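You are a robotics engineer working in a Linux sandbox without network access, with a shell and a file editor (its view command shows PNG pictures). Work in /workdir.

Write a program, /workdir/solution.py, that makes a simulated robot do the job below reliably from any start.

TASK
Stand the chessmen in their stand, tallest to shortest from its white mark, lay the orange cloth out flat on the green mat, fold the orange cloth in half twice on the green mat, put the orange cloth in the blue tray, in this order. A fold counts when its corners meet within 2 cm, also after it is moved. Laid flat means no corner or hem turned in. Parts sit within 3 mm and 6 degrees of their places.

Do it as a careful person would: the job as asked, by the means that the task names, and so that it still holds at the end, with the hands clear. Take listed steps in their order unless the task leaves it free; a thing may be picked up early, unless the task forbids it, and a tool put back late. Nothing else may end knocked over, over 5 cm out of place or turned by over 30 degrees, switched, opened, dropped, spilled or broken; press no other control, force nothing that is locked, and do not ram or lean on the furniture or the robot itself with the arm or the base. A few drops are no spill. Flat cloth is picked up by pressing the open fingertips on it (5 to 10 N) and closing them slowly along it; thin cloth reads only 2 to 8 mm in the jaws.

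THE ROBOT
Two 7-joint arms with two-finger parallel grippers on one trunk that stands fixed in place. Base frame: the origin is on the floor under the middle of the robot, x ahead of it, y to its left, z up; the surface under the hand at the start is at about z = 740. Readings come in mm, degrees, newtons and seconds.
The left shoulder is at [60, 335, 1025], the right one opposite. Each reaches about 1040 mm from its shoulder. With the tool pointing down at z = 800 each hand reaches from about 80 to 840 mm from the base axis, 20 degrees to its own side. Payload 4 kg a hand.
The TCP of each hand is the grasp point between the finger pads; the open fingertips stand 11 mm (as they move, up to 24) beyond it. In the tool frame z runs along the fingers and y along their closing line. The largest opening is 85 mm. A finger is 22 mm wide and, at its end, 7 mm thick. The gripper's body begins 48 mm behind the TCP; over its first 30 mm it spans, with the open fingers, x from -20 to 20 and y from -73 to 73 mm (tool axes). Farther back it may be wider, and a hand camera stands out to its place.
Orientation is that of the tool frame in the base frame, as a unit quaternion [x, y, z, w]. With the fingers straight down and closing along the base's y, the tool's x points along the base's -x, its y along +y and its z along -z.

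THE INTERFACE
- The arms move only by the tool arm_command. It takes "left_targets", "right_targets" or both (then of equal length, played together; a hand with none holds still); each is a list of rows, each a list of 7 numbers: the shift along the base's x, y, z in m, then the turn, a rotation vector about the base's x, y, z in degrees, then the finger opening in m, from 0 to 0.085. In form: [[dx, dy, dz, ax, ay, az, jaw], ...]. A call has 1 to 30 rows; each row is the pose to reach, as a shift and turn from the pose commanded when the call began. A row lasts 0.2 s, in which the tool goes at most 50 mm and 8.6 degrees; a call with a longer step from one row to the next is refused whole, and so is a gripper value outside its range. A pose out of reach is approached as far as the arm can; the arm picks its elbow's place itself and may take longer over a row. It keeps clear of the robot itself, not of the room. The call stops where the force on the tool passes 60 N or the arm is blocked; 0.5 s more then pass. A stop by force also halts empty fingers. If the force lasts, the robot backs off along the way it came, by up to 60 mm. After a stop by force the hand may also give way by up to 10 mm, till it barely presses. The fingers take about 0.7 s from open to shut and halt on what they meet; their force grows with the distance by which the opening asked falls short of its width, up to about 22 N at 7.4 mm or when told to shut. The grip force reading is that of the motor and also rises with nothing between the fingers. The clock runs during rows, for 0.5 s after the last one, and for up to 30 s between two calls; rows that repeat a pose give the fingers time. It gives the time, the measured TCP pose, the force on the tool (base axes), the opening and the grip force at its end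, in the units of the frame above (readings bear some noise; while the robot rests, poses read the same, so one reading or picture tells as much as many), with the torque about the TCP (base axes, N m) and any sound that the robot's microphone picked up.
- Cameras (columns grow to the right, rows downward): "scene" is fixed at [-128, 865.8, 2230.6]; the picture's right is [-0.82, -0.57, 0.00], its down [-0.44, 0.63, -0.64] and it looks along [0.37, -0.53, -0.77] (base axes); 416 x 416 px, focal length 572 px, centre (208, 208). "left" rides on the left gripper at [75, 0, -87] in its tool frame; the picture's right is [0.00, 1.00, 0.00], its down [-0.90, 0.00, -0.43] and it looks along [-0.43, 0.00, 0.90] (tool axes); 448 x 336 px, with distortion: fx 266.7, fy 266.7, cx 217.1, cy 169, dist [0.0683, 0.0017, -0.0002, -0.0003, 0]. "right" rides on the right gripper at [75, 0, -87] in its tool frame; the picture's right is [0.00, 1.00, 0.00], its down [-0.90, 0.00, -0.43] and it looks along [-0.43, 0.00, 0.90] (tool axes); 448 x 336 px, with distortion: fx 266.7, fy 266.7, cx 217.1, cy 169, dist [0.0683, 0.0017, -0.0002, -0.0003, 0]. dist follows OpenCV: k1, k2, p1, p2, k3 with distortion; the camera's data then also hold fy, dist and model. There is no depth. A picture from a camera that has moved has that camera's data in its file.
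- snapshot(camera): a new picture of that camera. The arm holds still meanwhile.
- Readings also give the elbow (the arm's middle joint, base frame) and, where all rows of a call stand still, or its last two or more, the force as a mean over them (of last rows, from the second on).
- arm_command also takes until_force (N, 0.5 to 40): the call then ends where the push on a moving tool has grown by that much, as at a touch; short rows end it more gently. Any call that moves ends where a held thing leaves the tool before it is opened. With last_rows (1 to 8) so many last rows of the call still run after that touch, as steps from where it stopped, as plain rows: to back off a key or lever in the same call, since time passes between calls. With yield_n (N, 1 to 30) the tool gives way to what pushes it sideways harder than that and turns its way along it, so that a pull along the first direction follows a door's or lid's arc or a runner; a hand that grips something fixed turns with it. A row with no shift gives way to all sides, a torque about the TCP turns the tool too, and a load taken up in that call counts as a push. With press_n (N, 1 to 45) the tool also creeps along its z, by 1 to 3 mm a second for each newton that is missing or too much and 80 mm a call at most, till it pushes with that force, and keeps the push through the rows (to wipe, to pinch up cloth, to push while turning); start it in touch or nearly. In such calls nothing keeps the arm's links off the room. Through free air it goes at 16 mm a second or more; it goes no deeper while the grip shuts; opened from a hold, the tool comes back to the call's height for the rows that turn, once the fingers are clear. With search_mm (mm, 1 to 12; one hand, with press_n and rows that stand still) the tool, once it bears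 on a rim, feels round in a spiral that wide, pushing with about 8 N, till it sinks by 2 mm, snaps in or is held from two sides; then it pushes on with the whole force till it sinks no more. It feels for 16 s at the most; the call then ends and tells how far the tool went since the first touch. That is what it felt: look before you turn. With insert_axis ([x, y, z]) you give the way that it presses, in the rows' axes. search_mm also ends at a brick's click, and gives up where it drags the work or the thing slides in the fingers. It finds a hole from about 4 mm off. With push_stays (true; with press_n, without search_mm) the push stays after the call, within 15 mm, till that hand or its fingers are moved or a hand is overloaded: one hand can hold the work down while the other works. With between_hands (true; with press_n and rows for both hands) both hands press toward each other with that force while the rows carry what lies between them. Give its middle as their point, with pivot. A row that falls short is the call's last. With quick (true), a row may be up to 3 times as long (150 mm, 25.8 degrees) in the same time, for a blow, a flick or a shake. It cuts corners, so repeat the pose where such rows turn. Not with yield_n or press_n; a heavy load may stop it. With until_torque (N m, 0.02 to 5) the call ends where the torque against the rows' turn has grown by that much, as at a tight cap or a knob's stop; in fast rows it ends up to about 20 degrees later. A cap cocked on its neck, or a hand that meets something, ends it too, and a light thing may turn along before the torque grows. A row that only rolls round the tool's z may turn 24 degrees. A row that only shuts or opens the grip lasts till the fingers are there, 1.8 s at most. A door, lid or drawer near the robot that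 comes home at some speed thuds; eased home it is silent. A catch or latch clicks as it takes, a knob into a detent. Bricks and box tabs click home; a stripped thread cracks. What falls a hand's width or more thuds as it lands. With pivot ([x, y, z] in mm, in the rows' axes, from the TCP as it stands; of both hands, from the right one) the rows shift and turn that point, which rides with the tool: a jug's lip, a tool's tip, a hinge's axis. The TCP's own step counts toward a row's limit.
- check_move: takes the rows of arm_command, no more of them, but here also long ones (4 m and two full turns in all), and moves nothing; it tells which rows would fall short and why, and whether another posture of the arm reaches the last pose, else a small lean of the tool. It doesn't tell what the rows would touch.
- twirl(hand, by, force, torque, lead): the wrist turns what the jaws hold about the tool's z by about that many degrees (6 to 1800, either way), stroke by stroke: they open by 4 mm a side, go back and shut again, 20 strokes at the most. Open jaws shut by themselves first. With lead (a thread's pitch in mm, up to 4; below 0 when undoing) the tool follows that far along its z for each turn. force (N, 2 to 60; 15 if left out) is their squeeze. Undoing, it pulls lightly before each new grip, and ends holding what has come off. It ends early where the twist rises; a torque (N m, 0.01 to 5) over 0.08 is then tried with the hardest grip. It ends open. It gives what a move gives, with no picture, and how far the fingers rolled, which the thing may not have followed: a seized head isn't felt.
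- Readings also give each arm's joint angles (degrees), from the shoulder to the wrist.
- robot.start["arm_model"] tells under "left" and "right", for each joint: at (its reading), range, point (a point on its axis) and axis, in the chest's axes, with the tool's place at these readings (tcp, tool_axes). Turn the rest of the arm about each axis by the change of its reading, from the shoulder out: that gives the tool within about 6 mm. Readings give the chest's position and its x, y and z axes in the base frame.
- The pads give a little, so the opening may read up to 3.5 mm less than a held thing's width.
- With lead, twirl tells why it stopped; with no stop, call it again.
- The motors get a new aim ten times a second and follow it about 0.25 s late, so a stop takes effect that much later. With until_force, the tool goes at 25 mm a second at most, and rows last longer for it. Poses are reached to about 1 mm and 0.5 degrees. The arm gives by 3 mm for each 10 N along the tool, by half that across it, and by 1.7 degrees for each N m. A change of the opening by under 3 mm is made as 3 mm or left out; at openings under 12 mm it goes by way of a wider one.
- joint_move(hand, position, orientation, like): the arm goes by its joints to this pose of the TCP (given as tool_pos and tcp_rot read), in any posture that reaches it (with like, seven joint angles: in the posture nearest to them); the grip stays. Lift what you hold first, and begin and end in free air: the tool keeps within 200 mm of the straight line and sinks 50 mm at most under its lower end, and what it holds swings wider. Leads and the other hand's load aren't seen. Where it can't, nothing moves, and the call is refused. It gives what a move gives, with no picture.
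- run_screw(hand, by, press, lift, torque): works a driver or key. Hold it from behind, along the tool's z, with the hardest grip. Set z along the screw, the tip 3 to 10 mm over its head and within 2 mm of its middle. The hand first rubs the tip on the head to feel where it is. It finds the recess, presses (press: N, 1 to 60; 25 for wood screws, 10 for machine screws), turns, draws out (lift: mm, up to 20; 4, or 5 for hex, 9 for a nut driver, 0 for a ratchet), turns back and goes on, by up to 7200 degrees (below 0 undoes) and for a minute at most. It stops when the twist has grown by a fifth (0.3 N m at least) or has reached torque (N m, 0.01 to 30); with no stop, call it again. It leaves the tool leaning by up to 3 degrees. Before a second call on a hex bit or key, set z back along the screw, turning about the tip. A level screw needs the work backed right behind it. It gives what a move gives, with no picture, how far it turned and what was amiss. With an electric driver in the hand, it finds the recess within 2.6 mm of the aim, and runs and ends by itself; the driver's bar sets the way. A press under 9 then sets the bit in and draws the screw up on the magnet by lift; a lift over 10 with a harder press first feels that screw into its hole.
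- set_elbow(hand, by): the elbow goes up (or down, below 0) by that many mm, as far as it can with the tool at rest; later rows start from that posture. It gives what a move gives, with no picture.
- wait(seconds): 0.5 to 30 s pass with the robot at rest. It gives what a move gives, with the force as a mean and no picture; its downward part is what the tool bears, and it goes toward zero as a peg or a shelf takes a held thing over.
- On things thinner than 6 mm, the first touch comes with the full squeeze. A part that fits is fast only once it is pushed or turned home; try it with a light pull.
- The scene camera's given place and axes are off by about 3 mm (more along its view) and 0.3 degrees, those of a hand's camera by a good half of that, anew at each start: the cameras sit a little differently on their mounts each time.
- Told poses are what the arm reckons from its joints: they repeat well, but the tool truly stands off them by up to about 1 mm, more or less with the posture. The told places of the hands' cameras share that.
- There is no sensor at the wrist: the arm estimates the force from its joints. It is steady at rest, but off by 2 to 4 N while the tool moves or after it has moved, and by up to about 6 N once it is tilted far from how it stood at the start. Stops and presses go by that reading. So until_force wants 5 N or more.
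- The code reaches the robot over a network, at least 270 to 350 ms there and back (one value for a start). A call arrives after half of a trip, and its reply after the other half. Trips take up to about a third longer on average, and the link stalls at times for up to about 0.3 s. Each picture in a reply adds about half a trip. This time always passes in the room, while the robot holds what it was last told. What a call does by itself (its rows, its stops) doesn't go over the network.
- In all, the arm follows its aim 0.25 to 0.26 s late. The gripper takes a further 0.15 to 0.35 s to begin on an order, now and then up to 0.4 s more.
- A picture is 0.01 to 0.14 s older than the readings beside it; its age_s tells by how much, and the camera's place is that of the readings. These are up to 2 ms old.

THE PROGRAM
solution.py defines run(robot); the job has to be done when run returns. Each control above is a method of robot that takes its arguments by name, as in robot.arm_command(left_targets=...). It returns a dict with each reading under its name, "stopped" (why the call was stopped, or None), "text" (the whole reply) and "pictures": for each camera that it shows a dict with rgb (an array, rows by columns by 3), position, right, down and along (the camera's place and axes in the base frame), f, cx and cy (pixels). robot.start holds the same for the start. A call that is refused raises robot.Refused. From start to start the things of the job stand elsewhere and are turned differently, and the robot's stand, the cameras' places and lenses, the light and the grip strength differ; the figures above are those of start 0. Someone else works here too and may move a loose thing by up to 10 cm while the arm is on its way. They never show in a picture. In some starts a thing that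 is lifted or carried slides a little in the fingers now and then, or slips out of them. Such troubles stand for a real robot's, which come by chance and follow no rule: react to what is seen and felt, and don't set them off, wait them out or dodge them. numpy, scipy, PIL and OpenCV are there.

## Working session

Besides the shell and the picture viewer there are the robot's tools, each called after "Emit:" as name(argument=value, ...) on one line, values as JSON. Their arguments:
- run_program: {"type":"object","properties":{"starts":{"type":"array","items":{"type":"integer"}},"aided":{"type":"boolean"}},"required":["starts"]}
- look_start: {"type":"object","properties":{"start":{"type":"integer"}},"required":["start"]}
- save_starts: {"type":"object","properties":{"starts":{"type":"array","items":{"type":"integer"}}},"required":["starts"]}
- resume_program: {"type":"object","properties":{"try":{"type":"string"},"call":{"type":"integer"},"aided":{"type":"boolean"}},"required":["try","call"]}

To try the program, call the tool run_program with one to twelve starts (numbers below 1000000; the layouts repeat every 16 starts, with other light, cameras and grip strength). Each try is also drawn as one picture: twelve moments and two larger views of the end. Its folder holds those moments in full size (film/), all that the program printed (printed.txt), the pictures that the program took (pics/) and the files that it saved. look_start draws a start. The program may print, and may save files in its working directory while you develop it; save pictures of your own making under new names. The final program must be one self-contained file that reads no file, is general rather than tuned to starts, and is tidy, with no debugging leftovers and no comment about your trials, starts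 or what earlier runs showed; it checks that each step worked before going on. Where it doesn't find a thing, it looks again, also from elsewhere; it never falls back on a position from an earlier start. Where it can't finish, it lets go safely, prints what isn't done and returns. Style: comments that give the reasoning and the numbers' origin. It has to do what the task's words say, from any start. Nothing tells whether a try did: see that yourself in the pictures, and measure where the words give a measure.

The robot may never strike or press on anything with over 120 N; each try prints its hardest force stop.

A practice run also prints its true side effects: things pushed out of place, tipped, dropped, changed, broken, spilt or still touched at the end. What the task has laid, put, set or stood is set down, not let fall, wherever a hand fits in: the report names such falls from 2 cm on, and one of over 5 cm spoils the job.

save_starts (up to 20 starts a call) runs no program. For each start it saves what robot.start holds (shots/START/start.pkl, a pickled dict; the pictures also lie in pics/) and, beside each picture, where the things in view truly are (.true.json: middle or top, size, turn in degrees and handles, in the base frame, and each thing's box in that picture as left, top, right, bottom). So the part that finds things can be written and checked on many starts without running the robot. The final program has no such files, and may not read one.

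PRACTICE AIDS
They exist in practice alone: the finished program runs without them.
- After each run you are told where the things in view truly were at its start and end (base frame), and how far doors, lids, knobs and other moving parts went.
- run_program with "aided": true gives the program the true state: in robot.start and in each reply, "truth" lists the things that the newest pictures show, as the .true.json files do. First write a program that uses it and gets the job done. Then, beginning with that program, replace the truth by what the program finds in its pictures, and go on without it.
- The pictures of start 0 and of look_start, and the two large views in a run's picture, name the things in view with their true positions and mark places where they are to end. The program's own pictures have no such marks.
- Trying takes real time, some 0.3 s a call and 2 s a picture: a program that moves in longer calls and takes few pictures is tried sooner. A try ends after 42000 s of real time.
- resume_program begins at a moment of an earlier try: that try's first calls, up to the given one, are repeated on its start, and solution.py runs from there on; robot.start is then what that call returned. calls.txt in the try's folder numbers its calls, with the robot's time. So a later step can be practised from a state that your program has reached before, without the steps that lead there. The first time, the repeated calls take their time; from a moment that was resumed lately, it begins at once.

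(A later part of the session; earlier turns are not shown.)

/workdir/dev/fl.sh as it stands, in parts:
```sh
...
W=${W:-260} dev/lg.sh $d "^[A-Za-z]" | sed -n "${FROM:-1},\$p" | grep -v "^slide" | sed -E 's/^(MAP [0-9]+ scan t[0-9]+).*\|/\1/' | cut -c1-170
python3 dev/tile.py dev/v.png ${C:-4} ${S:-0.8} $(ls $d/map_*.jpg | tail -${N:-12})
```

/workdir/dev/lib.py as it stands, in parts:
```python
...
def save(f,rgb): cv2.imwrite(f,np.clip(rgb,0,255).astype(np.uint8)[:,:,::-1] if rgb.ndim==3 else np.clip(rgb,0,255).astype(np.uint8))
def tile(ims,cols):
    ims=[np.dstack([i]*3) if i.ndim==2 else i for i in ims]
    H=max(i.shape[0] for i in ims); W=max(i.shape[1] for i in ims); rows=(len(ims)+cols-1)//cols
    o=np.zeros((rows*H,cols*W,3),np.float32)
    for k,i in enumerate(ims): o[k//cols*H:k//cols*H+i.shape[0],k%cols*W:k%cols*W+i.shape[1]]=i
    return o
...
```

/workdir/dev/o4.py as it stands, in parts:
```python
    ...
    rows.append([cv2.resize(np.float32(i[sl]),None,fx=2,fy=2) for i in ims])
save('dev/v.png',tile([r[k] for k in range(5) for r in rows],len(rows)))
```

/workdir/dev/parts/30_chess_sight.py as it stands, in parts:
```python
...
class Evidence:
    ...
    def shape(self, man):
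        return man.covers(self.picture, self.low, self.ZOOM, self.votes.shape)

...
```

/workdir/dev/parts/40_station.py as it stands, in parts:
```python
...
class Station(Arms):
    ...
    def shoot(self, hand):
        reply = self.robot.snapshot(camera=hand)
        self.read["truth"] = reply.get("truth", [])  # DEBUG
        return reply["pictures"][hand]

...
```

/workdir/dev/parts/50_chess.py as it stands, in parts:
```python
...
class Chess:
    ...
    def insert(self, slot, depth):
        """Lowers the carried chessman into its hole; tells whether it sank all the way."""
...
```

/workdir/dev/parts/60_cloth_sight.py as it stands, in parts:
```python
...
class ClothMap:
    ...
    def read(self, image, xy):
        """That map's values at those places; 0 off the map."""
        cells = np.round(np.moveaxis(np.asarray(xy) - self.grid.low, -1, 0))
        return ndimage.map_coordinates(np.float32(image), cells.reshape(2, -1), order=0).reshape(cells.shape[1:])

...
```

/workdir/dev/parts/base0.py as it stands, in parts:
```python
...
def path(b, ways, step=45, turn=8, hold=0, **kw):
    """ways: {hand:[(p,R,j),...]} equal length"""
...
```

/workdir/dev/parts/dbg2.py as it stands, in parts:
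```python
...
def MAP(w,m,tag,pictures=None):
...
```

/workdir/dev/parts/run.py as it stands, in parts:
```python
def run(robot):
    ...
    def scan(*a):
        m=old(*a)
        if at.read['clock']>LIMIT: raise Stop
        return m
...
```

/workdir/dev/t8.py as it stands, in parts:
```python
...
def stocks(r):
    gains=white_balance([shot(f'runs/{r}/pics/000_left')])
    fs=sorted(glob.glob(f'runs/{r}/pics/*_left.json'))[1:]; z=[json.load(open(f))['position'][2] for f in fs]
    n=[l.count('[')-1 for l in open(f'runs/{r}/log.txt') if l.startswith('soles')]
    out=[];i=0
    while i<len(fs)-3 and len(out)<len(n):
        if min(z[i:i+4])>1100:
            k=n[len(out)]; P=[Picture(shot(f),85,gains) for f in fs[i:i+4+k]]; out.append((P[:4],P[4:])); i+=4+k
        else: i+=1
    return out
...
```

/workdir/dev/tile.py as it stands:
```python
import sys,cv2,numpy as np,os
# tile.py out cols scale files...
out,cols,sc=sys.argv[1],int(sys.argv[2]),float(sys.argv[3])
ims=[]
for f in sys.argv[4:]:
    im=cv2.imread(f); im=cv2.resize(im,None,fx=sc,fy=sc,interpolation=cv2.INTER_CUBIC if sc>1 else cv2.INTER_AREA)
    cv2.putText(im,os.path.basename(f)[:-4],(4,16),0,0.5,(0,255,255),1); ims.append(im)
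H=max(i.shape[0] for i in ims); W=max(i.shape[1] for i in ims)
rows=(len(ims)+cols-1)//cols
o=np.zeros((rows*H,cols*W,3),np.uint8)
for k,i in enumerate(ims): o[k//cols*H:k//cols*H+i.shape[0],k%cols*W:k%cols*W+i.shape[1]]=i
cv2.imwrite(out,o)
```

Emit:
run_program(starts=[48,49,51,53,54,56,57,58,61,62], aided=true)

```text
start 48: the program ran to its end; ended at 735 s after 342 calls; force stops 0; side effects: none; picture: runs/059_start48/film.png
truly, at the start (base frame, mm): walnut display stand middle [554.0, 265.0, 750.0], turned -87.0 degrees; brass king middle [433.0, 175.0, 780.0], turned -81.0 degrees; brass queen middle [381.0, 147.0, 775.0], turned 129.0 degrees; brass bishop middle [622.0, 199.0, 770.0], turned -60.0 degrees; brass rook middle [492.0, 254.0, 765.0], turned 3.0 degrees; brass pawn middle [489.0, 160.0, 761.0], turned -56.0 degrees; brass pawn middle [449.0, 334.0, 761.0], turned 17.0 degrees; orange cloth middle [748.0, -396.0, 759.0], its own corners [[668.0, -360.0, 741.0], [669.0, -449.0, 754.0], [839.0, -385.0, 751.0], [753.0, -307.0, 746.0]], 31% lying open; green mat top [512.0, -80.0, 744.0], turned 90.0 degrees; blue tray top [483.0, -405.0, 744.0], turned 93.0 degrees; chessmen leaflet middle [786.0, 220.0, 873.0], turned -90.0 degrees; blue tray middle [483.0, -405.0, 752.0], turned -87.0 degrees
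truly, at the end (base frame, mm): walnut display stand middle [555.0, 266.0, 750.0], turned -87.0 degrees; brass king middle [550.0, 371.0, 792.0], turned -68.0 degrees; brass queen middle [552.0, 328.0, 787.0], turned 157.0 degrees; brass bishop middle [553.0, 287.0, 782.0], turned -47.0 degrees; brass rook middle [555.0, 245.0, 777.0], turned 13.0 degrees; brass pawn middle [560.0, 161.0, 773.0], turned -43.0 degrees; brass pawn middle [558.0, 203.0, 773.0], turned 28.0 degrees; orange cloth middle [497.0, -83.0, 748.0], its own corners [[360.0, 64.0, 745.0], [628.0, 50.0, 761.0], [589.0, -229.0, 745.0], [361.0, -233.0, 748.0]], 86% lying open; green mat top [512.0, -80.0, 744.0], turned 90.0 degrees; blue tray top [483.0, -405.0, 744.0], turned 93.0 degrees; blue tray middle [483.0, -405.0, 752.0], turned -87.0 degrees
chess 265.9
flat 677.9
the fingers took no cloth 716.0

start 49: the program ran to its end; ended at 1055 s after 499 calls; force stops 0; side effects: none; picture: runs/059_start49/film.png
truly, at the start (base frame, mm): walnut display stand middle [588.0, 250.0, 750.0], turned -93.0 degrees; brass king middle [432.0, 146.0, 780.0], turned -103.0 degrees; brass queen middle [446.0, 99.0, 775.0], turned 20.0 degrees; brass bishop middle [511.0, 252.0, 770.0], turned 147.0 degrees; brass rook middle [691.0, 120.0, 765.0], turned 0.0 degrees; brass pawn middle [395.0, 243.0, 761.0], turned -156.0 degrees; brass pawn middle [639.0, 93.0, 761.0], turned 7.0 degrees; orange cloth middle [746.0, -413.0, 760.0], its own corners [[632.0, -375.0, 763.0], [663.0, -449.0, 753.0], [861.0, -411.0, 741.0], [727.0, -330.0, 754.0]], 29% lying open; green mat top [562.0, -130.0, 744.0], turned 90.0 degrees; blue tray top [492.0, -479.0, 744.0], turned 97.0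 degrees; blue tray middle [492.0, -479.0, 752.0], turned -83.0 degrees; chessmen leaflet middle [836.0, 170.0, 873.0], turned -90.0 degrees
truly, at the end (base frame, mm): walnut display stand middle [588.0, 250.0, 750.0], turned -93.0 degrees; brass king middle [594.0, 355.0, 792.0], turned -98.0 degrees; brass queen middle [592.0, 313.0, 787.0], turned 29.0 degrees; brass bishop middle [589.0, 271.0, 782.0], turned 151.0 degrees; brass rook middle [587.0, 229.0, 777.0], turned 6.0 degrees; brass pawn middle [582.0, 145.0, 773.0], turned -119.0 degrees; brass pawn middle [585.0, 187.0, 773.0], turned 14.0 degrees; orange cloth middle [562.0, -137.0, 745.0], its own corners [[413.0, -287.0, 745.0], [693.0, -274.0, 758.0], [710.0, 11.0, 745.0], [416.0, 6.0, 751.0]], 100% lying open; green mat top [562.0, -130.0, 744.0], turned 90.0 degrees; blue tray top [492.0, -479.0, 744.0], turned 97.0 degrees; blue tray middle [492.0, -479.0, 752.0], turned -83.0 degrees; red tape gun middle [458.0, 647.0, 769.0], turned 5.0 degrees
chess 420.5
time

start 51: the program ran to its end; ended at 886 s after 472 calls; force stops 0; side effects: none; picture: runs/059_start51/film.png
truly, at the start (base frame, mm): walnut display stand middle [556.0, 436.0, 750.0], turned 88.0 degrees; brass king middle [423.0, 389.0, 780.0], turned -68.0 degrees; brass queen middle [491.0, 298.0, 775.0], turned -144.0 degrees; brass bishop middle [433.0, 323.0, 770.0], turned 145.0 degrees; brass rook middle [494.0, 459.0, 765.0], turned 119.0 degrees; brass pawn middle [385.0, 316.0, 761.0], turned -42.0 degrees; brass pawn middle [375.0, 395.0, 761.0], turned 166.0 degrees; orange cloth middle [663.0, -273.0, 756.0], its own corners [[614.0, -178.0, 756.0], [564.0, -277.0, 741.0], [772.0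, -310.0, 741.0], [747.0, -177.0, 741.0]], 38% lying open; green mat top [462.0, 70.0, 744.0], turned 90.0 degrees; blue tray top [413.0, -266.0, 744.0], turned 76.0 degrees; chessmen leaflet middle [736.0, 370.0, 873.0], turned -90.0 degrees; blue tray middle [413.0, -266.0, 752.0], turned -104.0 degrees
truly, at the end (base frame, mm): walnut display stand middle [557.0, 436.0, 750.0], turned 88.0 degrees; brass king middle [552.0, 332.0, 792.0], turned -62.0 degrees; brass queen middle [554.0, 373.0, 787.0], turned -140.0 degrees; brass bishop middle [556.0, 415.0, 782.0], turned 151.0 degrees; brass rook middle [558.0, 457.0, 777.0], turned 121.0 degrees; brass pawn middle [559.0, 499.0, 773.0], turned -36.0 degrees; brass pawn middle [561.0, 541.0, 773.0], turned 172.0 degrees; orange cloth middle [367.0, 151.0, 751.0], its own corners [[267.0, 202.0, 745.0], [401.0, 96.0, 774.0], [299.0, 217.0, 745.0], [301.0, 218.0, 751.0]], 28% lying open; green mat top [462.0, 70.0, 744.0], turned 90.0 degrees; blue tray top [413.0, -266.0, 744.0], turned 76.0 degrees; blue tray middle [413.0, -266.0, 752.0], turned -104.0 degrees; chessmen leaflet middle [736.0, 370.0, 873.0], turned -90.0 degrees
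chess 365.5
flat 669.0
the cloth isn't where it was folded 875.5

start 53: the program ran to its end; ended at 701 s after 355 calls; force stops 0; side effects: none; picture: runs/059_start53/film.png
truly, at the start (base frame, mm): walnut display stand middle [575.0, 412.0, 750.0], turned 126.0 degrees; brass king middle [404.0, 340.0, 780.0], turned -64.0 degrees; brass queen middle [375.0, 219.0, 775.0], turned -119.0 degrees; brass bishop middle [447.0, 363.0, 770.0], turned 130.0 degrees; brass rook middle [355.0, 346.0, 765.0], turned -19.0 degrees; brass pawn middle [415.0, 408.0, 761.0], turned -140.0 degrees; brass pawn middle [353.0, 429.0, 761.0], turned 103.0 degrees; orange cloth middle [680.0, -333.0, 759.0], its own corners [[620.0, -261.0, 742.0], [585.0, -353.0, 752.0], [784.0, -364.0, 741.0], [721.0, -239.0, 741.0]], 33% lying open; green mat top [512.0, 20.0, 744.0], turned 90.0 degrees; blue tray top [443.0, -307.0, 744.0], turned 103.0 degrees; chessmen leaflet middle [786.0, 320.0, 873.0], turned -90.0 degrees; blue tray middle [443.0, -307.0, 752.0], turned -77.0 degrees
truly, at the end (base frame, mm): walnut display stand middle [575.0, 412.0, 750.0], turned 126.0 degrees; brass king middle [636.0, 327.0, 792.0], turned -16.0 degrees; brass queen middle [612.0, 360.0, 787.0], turned -76.0 degrees; brass bishop middle [588.0, 395.0, 782.0], turned 172.0 degrees; brass rook middle [563.0, 429.0, 777.0], turned 29.0 degrees; brass pawn middle [538.0, 463.0, 773.0], turned -92.0 degrees; brass pawn middle [514.0, 497.0, 773.0], turned 149.0 degrees; orange cloth middle [455.0, -293.0, 749.0], its own corners [[397.0, -222.0, 756.0], [390.0, -221.0, 745.0], [407.0, -217.0, 755.0], [412.0, -214.0, 769.0]], 27% lying open; green mat top [512.0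, 20.0, 744.0], turned 90.0 degrees; blue tray top [443.0, -307.0, 744.0], turned 103.0 degrees; blue tray middle [443.0, -307.0, 752.0], turned -77.0 degrees
chess 232.3
flat 508.6
the cloth doesn't lie folded in the tray 694.0

start 54: the program ran to its end; ended at 814 s after 392 calls; force stops 0; side effects: none; picture: runs/059_start54/film.png
truly, at the start (base frame, mm): walnut display stand middle [638.0, 326.0, 750.0], turned -91.0 degrees; brass king middle [523.0, 222.0, 780.0], turned -88.0 degrees; brass queen middle [444.0, 397.0, 775.0], turned 146.0 degrees; brass bishop middle [724.0, 190.0, 770.0], turned -25.0 degrees; brass rook middle [546.0, 325.0, 765.0], turned 95.0 degrees; brass pawn middle [461.0, 261.0, 761.0], turned 45.0 degrees; brass pawn middle [699.0, 392.0, 761.0], turned -19.0 degrees; orange cloth middle [808.0, -363.0, 758.0], its own corners [[738.0, -312.0, 744.0], [715.0, -395.0, 756.0], [905.0, -367.0, 742.0], [885.0, -251.0, 741.0]], 34% lying open; green mat top [612.0, -30.0, 744.0], turned 90.0 degrees; blue tray top [559.0, -392.0, 744.0], turned 71.0 degrees; blue tray middle [559.0, -392.0, 752.0], turned -109.0 degrees; chessmen leaflet middle [886.0, 270.0, 873.0], turned -90.0 degrees
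truly, at the end (base frame, mm): walnut display stand middle [638.0, 326.0, 750.0], turned -91.0 degrees; brass king middle [640.0, 432.0, 792.0], turned -80.0 degrees; brass queen middle [640.0, 389.0, 787.0], turned 153.0 degrees; brass bishop middle [639.0, 348.0, 782.0], turned -16.0 degrees; brass rook middle [638.0, 306.0, 777.0], turned 103.0 degrees; brass pawn middle [637.0, 263.0, 773.0], turned 54.0 degrees; brass pawn middle [635.0, 222.0, 773.0], turned -70.0 degrees; orange cloth middle [510.0, -51.0, 750.0], its own corners [[472.0, -183.0, 749.0], [509.0, 74.0, 772.0], [476.0, 104.0, 746.0], [423.0, -183.0, 746.0]], 44% lying open; blue tray top [559.0, -392.0, 744.0], turned 71.0 degrees; blue tray middle [559.0, -392.0, 752.0], turned -109.0 degrees
chess 229.7
flat 738.9
the cloth isn't where it was folded 804.4

start 56: the program ran to its end; ended at 697 s after 335 calls; force stops 0; side effects: none; picture: runs/059_start56/film.png
truly, at the start (base frame, mm): walnut display stand middle [565.0, 350.0, 750.0], turned -91.0 degrees; brass king middle [379.0, 286.0, 780.0], turned -96.0 degrees; brass queen middle [363.0, 244.0, 775.0], turned -61.0 degrees; brass bishop middle [420.0, 310.0, 770.0], turned 111.0 degrees; brass rook middle [359.0, 373.0, 765.0], turned 63.0 degrees; brass pawn middle [475.0, 353.0, 761.0], turned 70.0 degrees; brass pawn middle [467.0, 489.0, 761.0], turned 53.0 degrees; orange cloth middle [697.0, -310.0, 758.0], its own corners [[626.0, -256.0, 741.0], [607.0, -343.0, 754.0], [799.0, -300.0, 741.0], [677.0, -232.0, 744.0]], 28% lying open; green mat top [512.0, 20.0, 744.0], turned 90.0 degrees; blue tray top [438.0, -329.0, 744.0], turned 98.0 degrees; blue tray middle [438.0, -329.0, 752.0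], turned -82.0 degrees
truly, at the end (base frame, mm): walnut display stand middle [566.0, 350.0, 750.0], turned -91.0 degrees; brass bishop middle [566.0, 372.0, 782.0], turned 120.0 degrees; brass rook middle [565.0, 330.0, 777.0], turned 70.0 degrees; brass pawn middle [564.0, 288.0, 773.0], turned 77.0 degrees; brass pawn middle [563.0, 246.0, 773.0], turned 56.0 degrees; orange cloth middle [388.0, 28.0, 748.0], its own corners [[364.0, 179.0, 745.0], [343.0, -112.0, 745.0], [382.0, -119.0, 748.0], [357.0, 172.0, 747.0]], 44% lying open; green mat top [512.0, 20.0, 744.0], turned 90.0 degrees; blue tray top [438.0, -329.0, 744.0], turned 98.0 degrees; blue tray middle [438.0, -329.0, 752.0], turned -82.0 degrees
chess 234.5
flat 609.6
the cloth isn't where it was folded 686.6

start 57: the program ran to its end; ended at 688 s after 346 calls; force stops 0; side effects: none; picture: runs/059_start57/film.png
truly, at the start (base frame, mm): walnut display stand middle [566.0, 415.0, 750.0], turned -94.0 degrees; brass king middle [338.0, 311.0, 780.0], turned -101.0 degrees; brass queen middle [385.0, 500.0, 775.0], turned 99.0 degrees; brass bishop middle [388.0, 269.0, 770.0], turned -131.0 degrees; brass rook middle [436.0, 280.0, 765.0], turned 137.0 degrees; brass pawn middle [430.0, 342.0, 761.0], turned -76.0 degrees; brass pawn middle [488.0, 267.0, 761.0], turned -26.0 degrees; orange cloth middle [705.0, -274.0, 758.0], its own corners [[673.0, -188.0, 741.0], [610.0, -253.0, 754.0], [790.0, -328.0, 741.0], [776.0, -210.0, 745.0]], 29% lying open; green mat top [512.0, 70.0, 744.0], turned 90.0 degrees; blue tray top [437.0, -260.0, 744.0], turned 95.0 degrees; blue tray middle [437.0, -260.0, 752.0], turned -85.0 degrees; chessmen leaflet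 middle [786.0, 370.0, 873.0], turned -90.0 degrees
truly, at the end (base frame, mm): walnut display stand middle [567.0, 414.0, 750.0], turned -94.0 degrees; brass king middle [574.0, 519.0, 792.0], turned -96.0 degrees; brass queen middle [571.0, 478.0, 787.0], turned 108.0 degrees; brass bishop middle [569.0, 435.0, 782.0], turned -129.0 degrees; brass rook middle [566.0, 394.0, 777.0], turned 142.0 degrees; brass pawn middle [562.0, 352.0, 773.0], turned -69.0 degrees; brass pawn middle [560.0, 310.0, 773.0], turned -20.0 degrees; orange cloth middle [409.0, 63.0, 748.0], its own corners [[381.0, 209.0, 753.0], [363.0, 208.0, 745.0], [359.0, -85.0, 745.0], [353.0, -70.0, 748.0]], 45% lying open; green mat top [512.0, 70.0, 744.0], turned 90.0 degrees; blue tray top [437.0, -260.0, 744.0], turned 95.0 degrees; blue tray middle [437.0, -260.0, 752.0], turned -85.0 degrees
chess 245.9
flat 575.1
the cloth isn't where it was folded 678.0

start 58: the program ran to its end; ended at 591 s after 303 calls; force stops 0; side effects: none; picture: runs/059_start58/film.png
truly, at the start (base frame, mm): walnut display stand middle [637.0, 287.0, 750.0], turned -81.0 degrees; brass king middle [475.0, 137.0, 780.0], turned -68.0 degrees; brass queen middle [476.0, 380.0, 775.0], turned 122.0 degrees; brass bishop middle [550.0, 230.0, 770.0], turned -24.0 degrees; brass rook middle [550.0, 143.0, 765.0], turned 138.0 degrees; brass pawn middle [481.0, 196.0, 761.0], turned 138.0 degrees; brass pawn middle [460.0, 331.0, 761.0], turned -12.0 degrees; orange cloth middle [835.0, -335.0, 758.0], its own corners [[755.0, -291.0, 749.0], [752.0, -386.0, 751.0], [935.0, -331.0, 741.0], [875.0, -206.0, 741.0]], 35% lying open; green mat top [612.0, -80.0, 744.0], turned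 90.0 degrees; blue tray top [556.0, -390.0, 744.0], turned 85.0 degrees; blue tray middle [556.0, -390.0, 752.0], turned -95.0 degrees
truly, at the end (base frame, mm): walnut display stand middle [637.0, 288.0, 750.0], turned -82.0 degrees; brass king middle [622.0, 392.0, 792.0], turned -52.0 degrees; brass queen middle [628.0, 350.0, 787.0], turned 142.0 degrees; brass bishop middle [634.0, 309.0, 782.0], turned -4.0 degrees; brass rook middle [640.0, 267.0, 777.0], turned 157.0 degrees; brass pawn middle [646.0, 226.0, 773.0], turned 155.0 degrees; brass pawn middle [652.0, 184.0, 773.0], turned 4.0 degrees; orange cloth middle [505.0, -98.0, 748.0], its own corners [[444.0, -239.0, 750.0], [525.0, 33.0, 749.0], [469.0, 59.0, 745.0], [423.0, -233.0, 745.0]], 44% lying open; green mat top [612.0, -80.0, 744.0], turned 90.0 degrees; blue tray top [556.0, -390.0, 744.0], turned 85.0 degrees; blue tray middle [556.0, -390.0, 752.0], turned -95.0 degrees
chess 253.7
flat 487.3
the cloth isn't where it was folded 582.0

start 61: the program ran to its end; ended at 1032 s after 446 calls; force stops 0; side effects: none; picture: runs/059_start61/film.png
truly, at the start (base frame, mm): walnut display stand middle [526.0, 282.0, 750.0], turned -90.0 degrees; brass king middle [452.0, 253.0, 780.0], turned -95.0 degrees; brass queen middle [369.0, 173.0, 775.0], turned -166.0 degrees; brass bishop middle [319.0, 184.0, 770.0], turned 99.0 degrees; brass rook middle [378.0, 296.0, 765.0], turned 82.0 degrees; brass pawn middle [384.0, 125.0, 761.0], turned -10.0 degrees; brass pawn middle [346.0, 224.0, 761.0], turned -69.0 degrees; orange cloth middle [657.0, -364.0, 759.0], its own corners [[540.0, -345.0, 741.0], [588.0, -419.0, 755.0], [703.0, -331.0, 770.0],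 [669.0, -264.0, 748.0]], 26% lying open; green mat top [462.0, -80.0, 744.0], turned 90.0 degrees; blue tray top [425.0, -435.0, 744.0], turned 82.0 degrees; blue tray middle [425.0, -435.0, 752.0], turned -98.0 degrees; chessmen leaflet middle [736.0, 220.0, 873.0], turned -90.0 degrees
truly, at the end (base frame, mm): walnut display stand middle [526.0, 282.0, 750.0], turned -90.0 degrees; brass king middle [526.0, 387.0, 792.0], turned -86.0 degrees; brass queen middle [526.0, 345.0, 787.0], turned -157.0 degrees; brass bishop middle [526.0, 303.0, 782.0], turned 104.0 degrees; brass rook middle [527.0, 260.0, 777.0], turned 91.0 degrees; brass pawn middle [527.0, 219.0, 773.0], turned -1.0 degrees; brass pawn middle [527.0, 177.0, 773.0], turned -61.0 degrees; orange cloth middle [459.0, -90.0, 751.0], its own corners [[313.0, -212.0, 759.0], [591.0, -233.0, 762.0], [607.0, 42.0, 755.0], [322.0, 63.0, 747.0]], 92% lying open; green mat top [462.0, -80.0, 744.0], turned 90.0 degrees; blue tray top [531.0, 39.0, 748.0], turned 77.0 degrees; red tape gun middle [359.0, 697.0, 769.0], turned 5.0 degrees
chess 254.6
time

start 62: the program ran to its end; ended at 928 s after 462 calls; force stops 0; side effects: none; picture: runs/059_start62/film.png
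truly, at the start (base frame, mm): walnut display stand middle [583.0, 457.0, 750.0], turned 78.0 degrees; brass king middle [429.0, 284.0, 780.0], turned -89.0 degrees; brass queen middle [639.0, 286.0, 775.0], turned 62.0 degrees; brass bishop middle [485.0, 311.0, 770.0], turned -155.0 degrees; brass rook middle [464.0, 428.0, 765.0], turned -13.0 degrees; brass pawn middle [605.0, 216.0, 761.0], turned -40.0 degrees; brass pawn middle [437.0, 513.0, 761.0], turned 89.0 degrees; orange cloth middle [818.0, -307.0, 757.0], its own corners [[725.0, -247.0, 741.0], [720.0, -333.0, 758.0], [920.0, -340.0, 741.0], [826.0, -214.0, 744.0]], 32% lying open; green mat top [562.0, 20.0, 744.0], turned 90.0 degrees; blue tray top [508.0, -329.0, 744.0], turned 73.0 degrees; blue tray middle [508.0, -329.0, 752.0], turned -107.0 degrees; chessmen leaflet middle [836.0, 320.0, 873.0], turned -90.0 degrees
truly, at the end (base frame, mm): walnut display stand middle [583.0, 457.0, 750.0], turned 78.0 degrees; brass king middle [562.0, 354.0, 792.0], turned 162.0 degrees; brass queen middle [571.0, 395.0, 787.0], turned 58.0 degrees; brass bishop middle [579.0, 436.0, 782.0], turned -158.0 degrees; brass rook middle [588.0, 477.0, 777.0], turned -17.0 degrees; brass pawn middle [605.0, 560.0, 773.0], turned -87.0 degrees; brass pawn middle [597.0, 519.0, 773.0], turned 87.0 degrees; orange cloth middle [473.0, 8.0, 747.0], its own corners [[424.0, -151.0, 745.0], [402.0, 144.0, 745.0], [404.0, 167.0, 746.0], [388.0, -124.0, 751.0]], 53% lying open; green mat top [562.0, 20.0, 744.0], turned 90.0 degrees; blue tray top [508.0, -329.0, 744.0], turned 73.0 degrees; blue tray middle [508.0, -329.0, 752.0], turned -107.0 degrees
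chess 521.2
flat 808.2
the corners don't meet 918.0
```

```bash
cd /workdir && cat > dev/fo.sh <<'EOF'
#!/bin/bash
# the fold part of runs' logs, short
cd /workdir
for d in "$@"; do echo "== $d"; sed -n '/^FLAT/,$p' runs/$d/log.txt | grep -E "${P:-^[A-Za-z]}" | grep -v "^slide\|^FLAT" | sed -E 's/^MAP ([0-9]+) scan (t[0-9]+).*\|/M\1/; s/ top [0-9.]+ max.*//; s/\]\] [0-9.]+ [0-9.]+\]$//; s/\] \[/|/g; s/[][]+/ /g; s/ +/ /g' | cut -c1-130; done
EOF
chmod +x dev/fo.sh; dev/fo.sh 059_start{48,54,56,57,58,62}
```

```text
== 059_start48
MISSED left right 
MISSED left 
MISSED left 
FOLD FAILED the fingers took no cloth
== 059_start54
PINCHED 2.00 3.20 690 -184 767|688 91 784|464 98 747|463 -192 745 
OVER 2.00 3.20 520 -182 752|517 88 769|467 100 748|462 -192 745 
LET GO 44.90 44.50 532 -183 749|499 79 782|467 100 747|461 -192 746 
M15 535 -182 749|503 75 771|467 100 747|461 -192 746
ALIGN 464.9 99.3|526. -183.7 | 460. 99.8|464.9 -188.8 61.33
M16 472 -183 749|509 74 772|476 104 746|423 -183 746
FOLD FAILED the cloth isn't where it was folded
== 059_start56
PINCHED 2.80 2.80 382 175 745|360 -120 745|588 -131 769|589 156 760 
OVER 2.80 2.80 376 176 745|365 -118 745|416 -132 750|418 158 747 
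LET GO 45.20 45.60 375 176 745|365 -119 745|429 -124 748|394 165 747 
M12 375 176 745|365 -119 745|429 -125 748|395 166 747
ALIGN 385.8 161.3|420.5 -123.6 | 345.9 162.8|366.7 -116.8 54.16
M13 378 177 745|341 -112 745|362 -117 750|400 168 747
ALIGN 391.2 163.2|358.3 -116.9 | 351.1 168.6|331.5 -109.9 40.40
M14 364 179 745|343 -112 745|382 -119 748|357 172 747
FOLD FAILED the cloth isn't where it was folded
== 059_start57
PINCHED 2.30 2.30 596 212 768|366 210 745|367 -85 746|584 -73 761 
OVER 2.30 2.30 424 223 750|366 210 745|367 -85 746|415 -57 750 
LET GO 45.20 45.20 423 222 752|365 210 745|367 -85 746|403 -64 751 
M9 426 221 753|365 209 745|367 -85 746|404 -68 752
ALIGN 415.9 219.7|392. -75.4 | 365. 206.|367. -83.3 52.69
M10 363 207 764|360 207 745|367 -85 746|404 -73 752
ALIGN 354.8 204.8|391.9 -76.4 | 347. 207.5|366.4 -83.6 26.49
M11 379 206 752|362 207 745|362 -86 745|381 -81 751
ALIGN 370.5 205.3|370.5 -80.9 | 360.4 208.1|346.8 -74.7 24.41
M12 380 208 753|362 208 745|360 -85 745|366 -77 749
ALIGN 371.8 207.2|354.9 -75.7 | 361.5 211.5|331.8 -68.5 24.21
M13 381 209 753|363 208 745|359 -85 745|353 -70 748
FOLD FAILED the cloth isn't where it was folded
== 059_start58
PINCHED 1.90 2.40 688 -240 769|698 40 757|464 55 745|462 -242 755 
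OVER 1.90 2.40 518 -245 752|531 37 748|464 55 745|463 -241 754 
LET GO 45.10 45.10 512 -243 747|525 42 750|463 54 745|462 -243 750 
M7 512 -243 748|528 41 749|463 54 745|462 -243 750
ALIGN 463.3 51.4|462.2 -241.9 | 457.5 50.2|459.9 -247.8 6.35
M8 516 -248 747|525 39 749|463 54 745|462 -243 750
ALIGN 463.2 52.7|461.7 -241.3 | 457.5 50.2|459.9 -247.8 6.78
M9 516 -251 747|521 36 749|463 54 745|462 -243 749
ALIGN 462.8 53.3|514.4 -242.9 | 457.5 50.2|463.4 -241.7 51.02
M10 444 -239 750|525 33 749|469 59 745|423 -233 745
FOLD FAILED the cloth isn't where it was folded
== 059_start62
PINCHED 3.30 3.30 418 -144 745|407 154 745|634 161 768|639 -122 753 
OVER 3.30 3.30 417 -144 745|408 154 745|460 164 749|473 -119 749 
LET GO 45.10 44.80 408 -140 745|408 154 745|399 160 747|399 -125 761 
M8 408 -140 745|408 154 745|399 161 747|388 -123 761
ALIGN 399.6 161.9|388.4 -128.6 | 402.1 169. |402.1 -135.7 15.41
M9 414 -143 745|407 153 745|399 159 747|396 -131 755
ALIGN 398.9 160.5|396.8 -132. | 402.1 169. |402.1 -135.7 9.12
M10 413 -143 745|408 154 745|404 167 747|389 -124 753
ALIGN 404.4 169.4|389.2 -124.5 | 402.1 169. |402.1 -135.7 17.03
M11 425 -153 745|402 143 745|397 155 747|400 -136 751
ALIGN 398. 158.|400.5 -136.6 | 402.1 169. |402.1 -135.7 11.80
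M12 424 -151 745|402 144 745|404 167 746|388 -124 751
ALIGN 403.9 167.6|388.8 -124.9 | 402.1 169. |402.1 -135.7 17.10
FOLD FAILED the corners don't meet
```

```bash
cd /workdir && cat > dev/fm.py <<'EOF'
import sys,glob,re; sys.path.insert(0,'dev'); from lib import *
S=float(sys.argv[1]); C=int(sys.argv[2]); ims=[]
for r in sys.argv[3:]:
    L=open(f'runs/{r}/log.txt').read(); 
    if '\nFLAT' not in L: continue
    n0=int(re.findall(r'^MAP (\d+)',L[:L.index('\nFLAT')],re.M)[-1])
    fs=[f for f in sorted(glob.glob(f'runs/{r}/map_*scan.jpg')) if int(f[-12:-9])>=n0]
    fs=fs if len(fs)<=C else fs[:C//2]+fs[-(C-C//2):]
    for k in range(C):
        if k<len(fs):
            im=cv2.imread(fs[k])[...,::-1]; 
            if im.shape[0]>300: im=cv2.resize(im,None,fx=.5,fy=.5,interpolation=cv2.INTER_AREA)
            im=np.ascontiguousarray(cv2.resize(im,None,fx=S,fy=S,interpolation=cv2.INTER_AREA)); cv2.putText(im,r[-2:],(2,12),0,0.45,(255,255,255),1)
        else: im=np.zeros((5,5,3))
        ims.append(im)
save('dev/v.png',tile(ims,C))
EOF
python3 dev/fm.py 0.7 6 059_start{48,54,56,57,58,62}
```

```text
(no output)
```

View /workdir/dev/v.png

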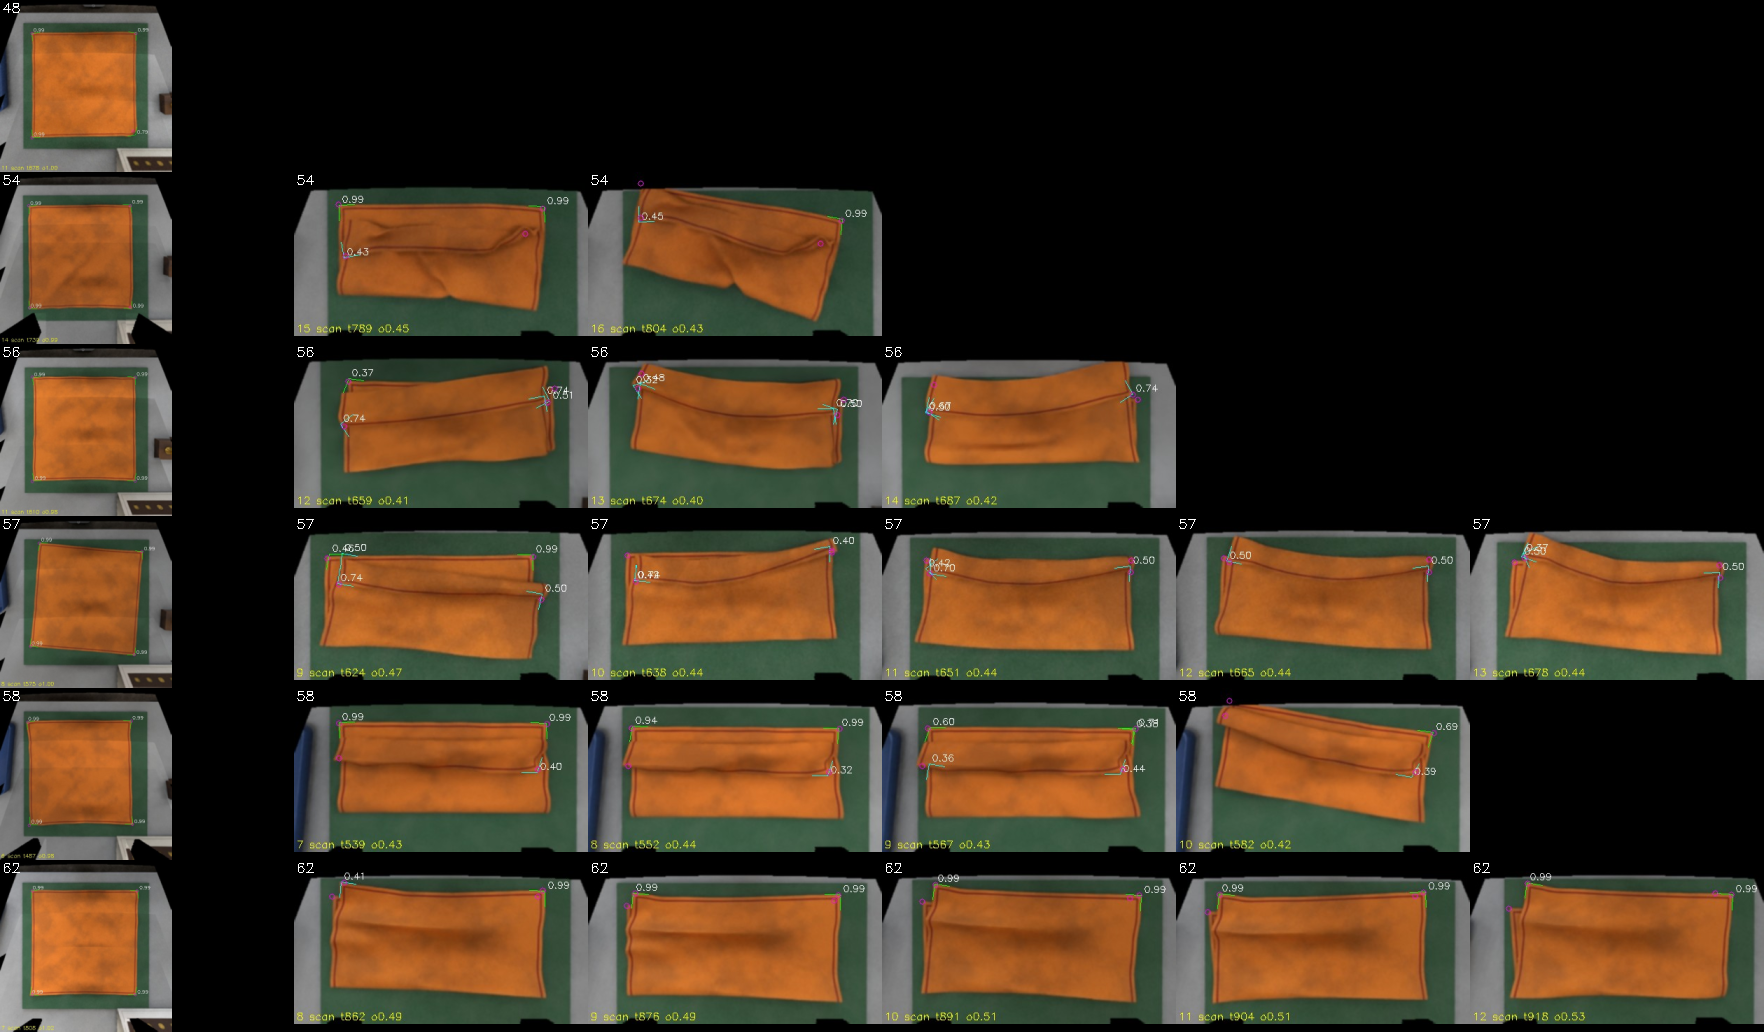

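```bash
cd /workdir && for s in 48 56 58; do sed -n '/^FLAT/,$p' runs/059_start$s/log.txt | grep -E "press|pinch|lifted" | head -6 | cut -c1-170; done; dev/fo.sh 059_start{51,53}; python3 - <<'EOF'
import re,glob,subprocess
fs=[]
for s in (56,57,58,62,53):
    L=open(f'runs/059_start{s}/log.txt').read(); t=float(re.findall(r'scan t(\d+)',L[:L.index('\nFLAT')])[-1])
    c=[l.split() for l in open(f'runs/059_start{s}/calls.txt') if 'snapshot' in l]
    n=[int(x[0]) for x in c if float(x[1])>t+2][:3]
    fs+=[glob.glob(f'runs/059_start{s}/pics/%03d_*.png'%k)[0] for k in n]
    print(s,'flat at call',max(int(x[0]) for x in c if float(x[1])<=t+2))
subprocess.run(['python3','dev/tile.py','dev/v.png','6','0.62']+fs)
EOF
```

```text
  press t687 l [626 41 768] y90 l0 F [-1.3 0.4 6.8] w45.5 r [632 -210 767] y-90 l0 F [-0.7 -1.3 6.1] w45.5
  pinch t691 l [601 41 771] y90 l1 F [0.9 -1. 5. ] w0.0 r [607 -210 769] y-90 l1 F [4.9 0.5 6.1] w0.7
  lifted t693 l [583 42 795] y90 l0 F [-1.1 0.2 -1.4] w0.0 r [588 -211 793] y-90 l0 F [0.5 0. 0. ] w0.0
  press t698 l [627 41 768] y90 l0 F [-0.1 0.6 6.9] w45.5 r [633 -210 766] y-90 l0 F [-1.9 -1.6 7.5] w46.0
  pinch t702 l [603 40 770] y90 l1 F [3.5 -0.2 4.9] w1.2 r [609 -209 769] y-90 l0 F [4.6 -0.3 6. ] w2.1
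  lifted t704 l [583 41 793] y90 l0 F [-0.1 -0.4 0.7] w1.2 r [588 -211 792] y-90 l0 F [0.9 -0.2 -0.6] w1.6
  press t618 l [631 138 767] y90 l0 F [-0.7 -0.3 6.9] w45.6 r [631 -109 767] y-90 l0 F [0.2 -0.3 7.2] w44.8
  pinch t622 l [606 137 770] y90 l1 F [3.9 -0.5 6.2] w3.2 r [606 -109 770] y-90 l0 F [4.7 0.9 5. ] w2.8
  lifted t624 l [587 138 794] y90 l0 F [2.6 0. -0.8] w2.8 r [586 -109 794] y-90 l0 F [-0.1 0.5 0.5] w2.8
  press t636 l [383 138 772] y90 l0 F [0.9 0. 2.2] w14.4
  press t644 r [383 -110 772] y-90 l0 F [-0.4 0.7 3.4] w14.4
  press t666 r [442 -99 771] y0 l0 F [-0.1 0.9 6.4] w14.4
  press t496 l [730 34 767] y92 l4 F [-1.4 1. 7. ] w45.6 r [731 -218 767] y-89 l0 F [-3. -0.3 7.6] w46.0
  pinch t501 l [705 32 770] y92 l4 F [5.7 -1. 5.7] w4.3 r [706 -217 770] y-89 l1 F [2.5 1.9 5.6] w2.9
  lifted t503 l [685 32 791] y92 l4 F [1. -1.5 -1.9] w1.9 r [686 -218 792] y-89 l0 F [-1.3 2.8 0.5] w2.4
  press t516 l [483 28 771] y91 l0 F [-1. -0.9 4.2] w14.4
  press t524 r [484 -225 772] y-89 l0 F [-1.4 0.3 3.1] w13.9
  press t546 r [482 -217 771] y0 l0 F [-0.9 -0.3 3.6] w14.4
== 059_start51
PINCHED 2.90 2.90 536 -74 770|310 -69 752|309 222 745|538 220 773 
OVER 2.90 2.90 364 -68 750|310 -69 752|309 222 745|366 218 754 
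LET GO 44.90 44.90 314 -67 752|310 -70 752|309 222 745|327 219 764 
M10 313 -67 751|310 -70 752|309 222 745|335 212 761
ALIGN 318.5 223.3|311.7 -72. | 307.8 221.9|305.9 -72.2 10.77
M11 313 -70 752|309 -70 752|307 221 745|325 211 759
ALIGN 311.2 222.9|310.6 -74.4 | 307.8 221.9|305.9 -72.2 5.15
M12 307 -67 752|309 -70 751|307 221 745|325 211 760
ALIGN 309.8 223. |305. -72.1 | 307.8 221.9|305.9 -72.2 2.21
plain 150. 304. 0.99 0
fold 2 5.95 1.20| 326.6 -71.8|442.4 -74.2 | 324.9 222.1|440.6 222.1 
PINCHED 2.90 2.90 310 -5 772|335 -68 753|307 221 745|325 211 760 
OVER 3.30 2.90 310 166 754|427 58 746|307 221 745|323 205 759 
LET GO 45.10 45.10 312 212 760|430 73 767|307 221 745|315 213 757 
M13 311 213 756|430 73 767|307 222 745|313 215 755
plain 155. 159. 0.94 97
ALIGN 307.3 216.6 | 306.9 222.1 5.55
M14 311 218 757|430 73 767|307 222 745|313 219 755
ALIGN 307.3 220.9 | 306.9 222.1 1.31
flap 312.6 88.5 3 125.89
PINCHED 45.10 1.50 316 228 755|401 95 782|307 222 745|313 223 753 
OVER 45.10 1.50 316 228 755|402 89 776|307 222 745|313 223 754 
LET GO 45.10 44.90 316 229 755|405 82 768|307 222 745|313 223 753 
M15 316 229 755|405 82 768|307 222 745|313 223 753
plain 163. 151.2 0.92 454
ALIGN 313.1 231.3 | 306.9 222.1 11.14
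M16 310 221 757|405 80 767|305 220 745|310 220 755
ALIGN 305.8 224.2 | 306.9 222.1 2.35
flap 458.2 215.5 2 143.53
PINCHED 45.10 2.00 305 221 755|405 81 768|299 217 745|303 218 753 
OVER 45.10 2.00 303 221 756|404 85 772|299 217 745|302 218 753 
LET GO 45.10 44.40 268 203 746|401 96 774|299 217 745|301 218 752 
M17 267 202 745|401 96 774|299 217 745|301 218 751
FOLD FAILED the cloth isn't where it was folded
== 059_start53
PINCHED 2.80 3.10 355 -142 745|359 157 745|589 156 771|585 -142 768 
OVER 2.80 3.10 355 -142 745|359 157 745|418 160 750|413 -139 753 
LET GO 44.50 45.10 355 -142 745|358 157 745|376 157 756|372 -137 759 
M8 355 -142 745|358 157 745|375 158 751|371 -136 756
ALIGN 374.2 154.8|370. -145.5 | 359.1 150.4|356.4 -142.9 15.72
M9 355 -142 745|357 157 745|359 153 747|369 -141 755
ALIGN 358.6 149.4|366.5 -148.1 | 359.1 150.4|356.8 -143.3 10.85
M10 350 -139 745|357 157 745|359 153 747|358 -135 755
ALIGN 359. 150.|356.4 -143.2 | 359.1 150.4|356.8 -143.3 0.39
plain 149.4 302.3 0.97 0
fold 2 3.29 1.20| 377.5 -142.5|486. -148.1 | 375.7 149.8|484.3 147.4 
PINCHED 5.90 6.70 351 -77 770|357 157 745|359 153 747|356 -77 776 
OVER 5.90 7.30 349 90 755|357 157 745|359 156 747|354 91 759 
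LET GO 45.10 45.10 348 135 757|357 157 745|359 156 749|353 141 754 
M11 347 135 755|357 157 745|359 156 749|352 141 752
plain 158.1 155. 0.94 0
ALIGN 347.1 131.8 | 358.9 150.4 22.10
M12 360 154 754|357 157 745|362 161 748|361 156 750
ALIGN 360.2 149.9 | 358.9 150.4 1.39
tray 442.5 -312. 12.80 0.00
PINCHED3 45.10 2.00 349 159 753|348 168 745|351 173 748|351 169 752 
OVER3 45.10 2.00 348 -164 750|354 -126 745|358 -122 748|363 -125 751 
DOWN3 45.10 2.00 379 -263 751|389 -221 752|394 -220 756|400 -222 755 
M13 378 -261 751|389 -221 752|394 -220 756|400 -222 755
ALIGN 377. -265.8 | 391.1 -224.5 43.58
M14 397 -222 756|390 -221 745|407 -217 755|412 -214 769
ALIGN 395.9 -224.1 | 391.1 -224.5 4.81
IN TRAY 113.2 104.3 
plain 161.5 165. 0.86 0
FOLD FAILED the cloth doesn't lie folded in the trayTraceback (most recent call last):
  File "<stdin>", line 7, in <module>
IndexError: list index out of range
```

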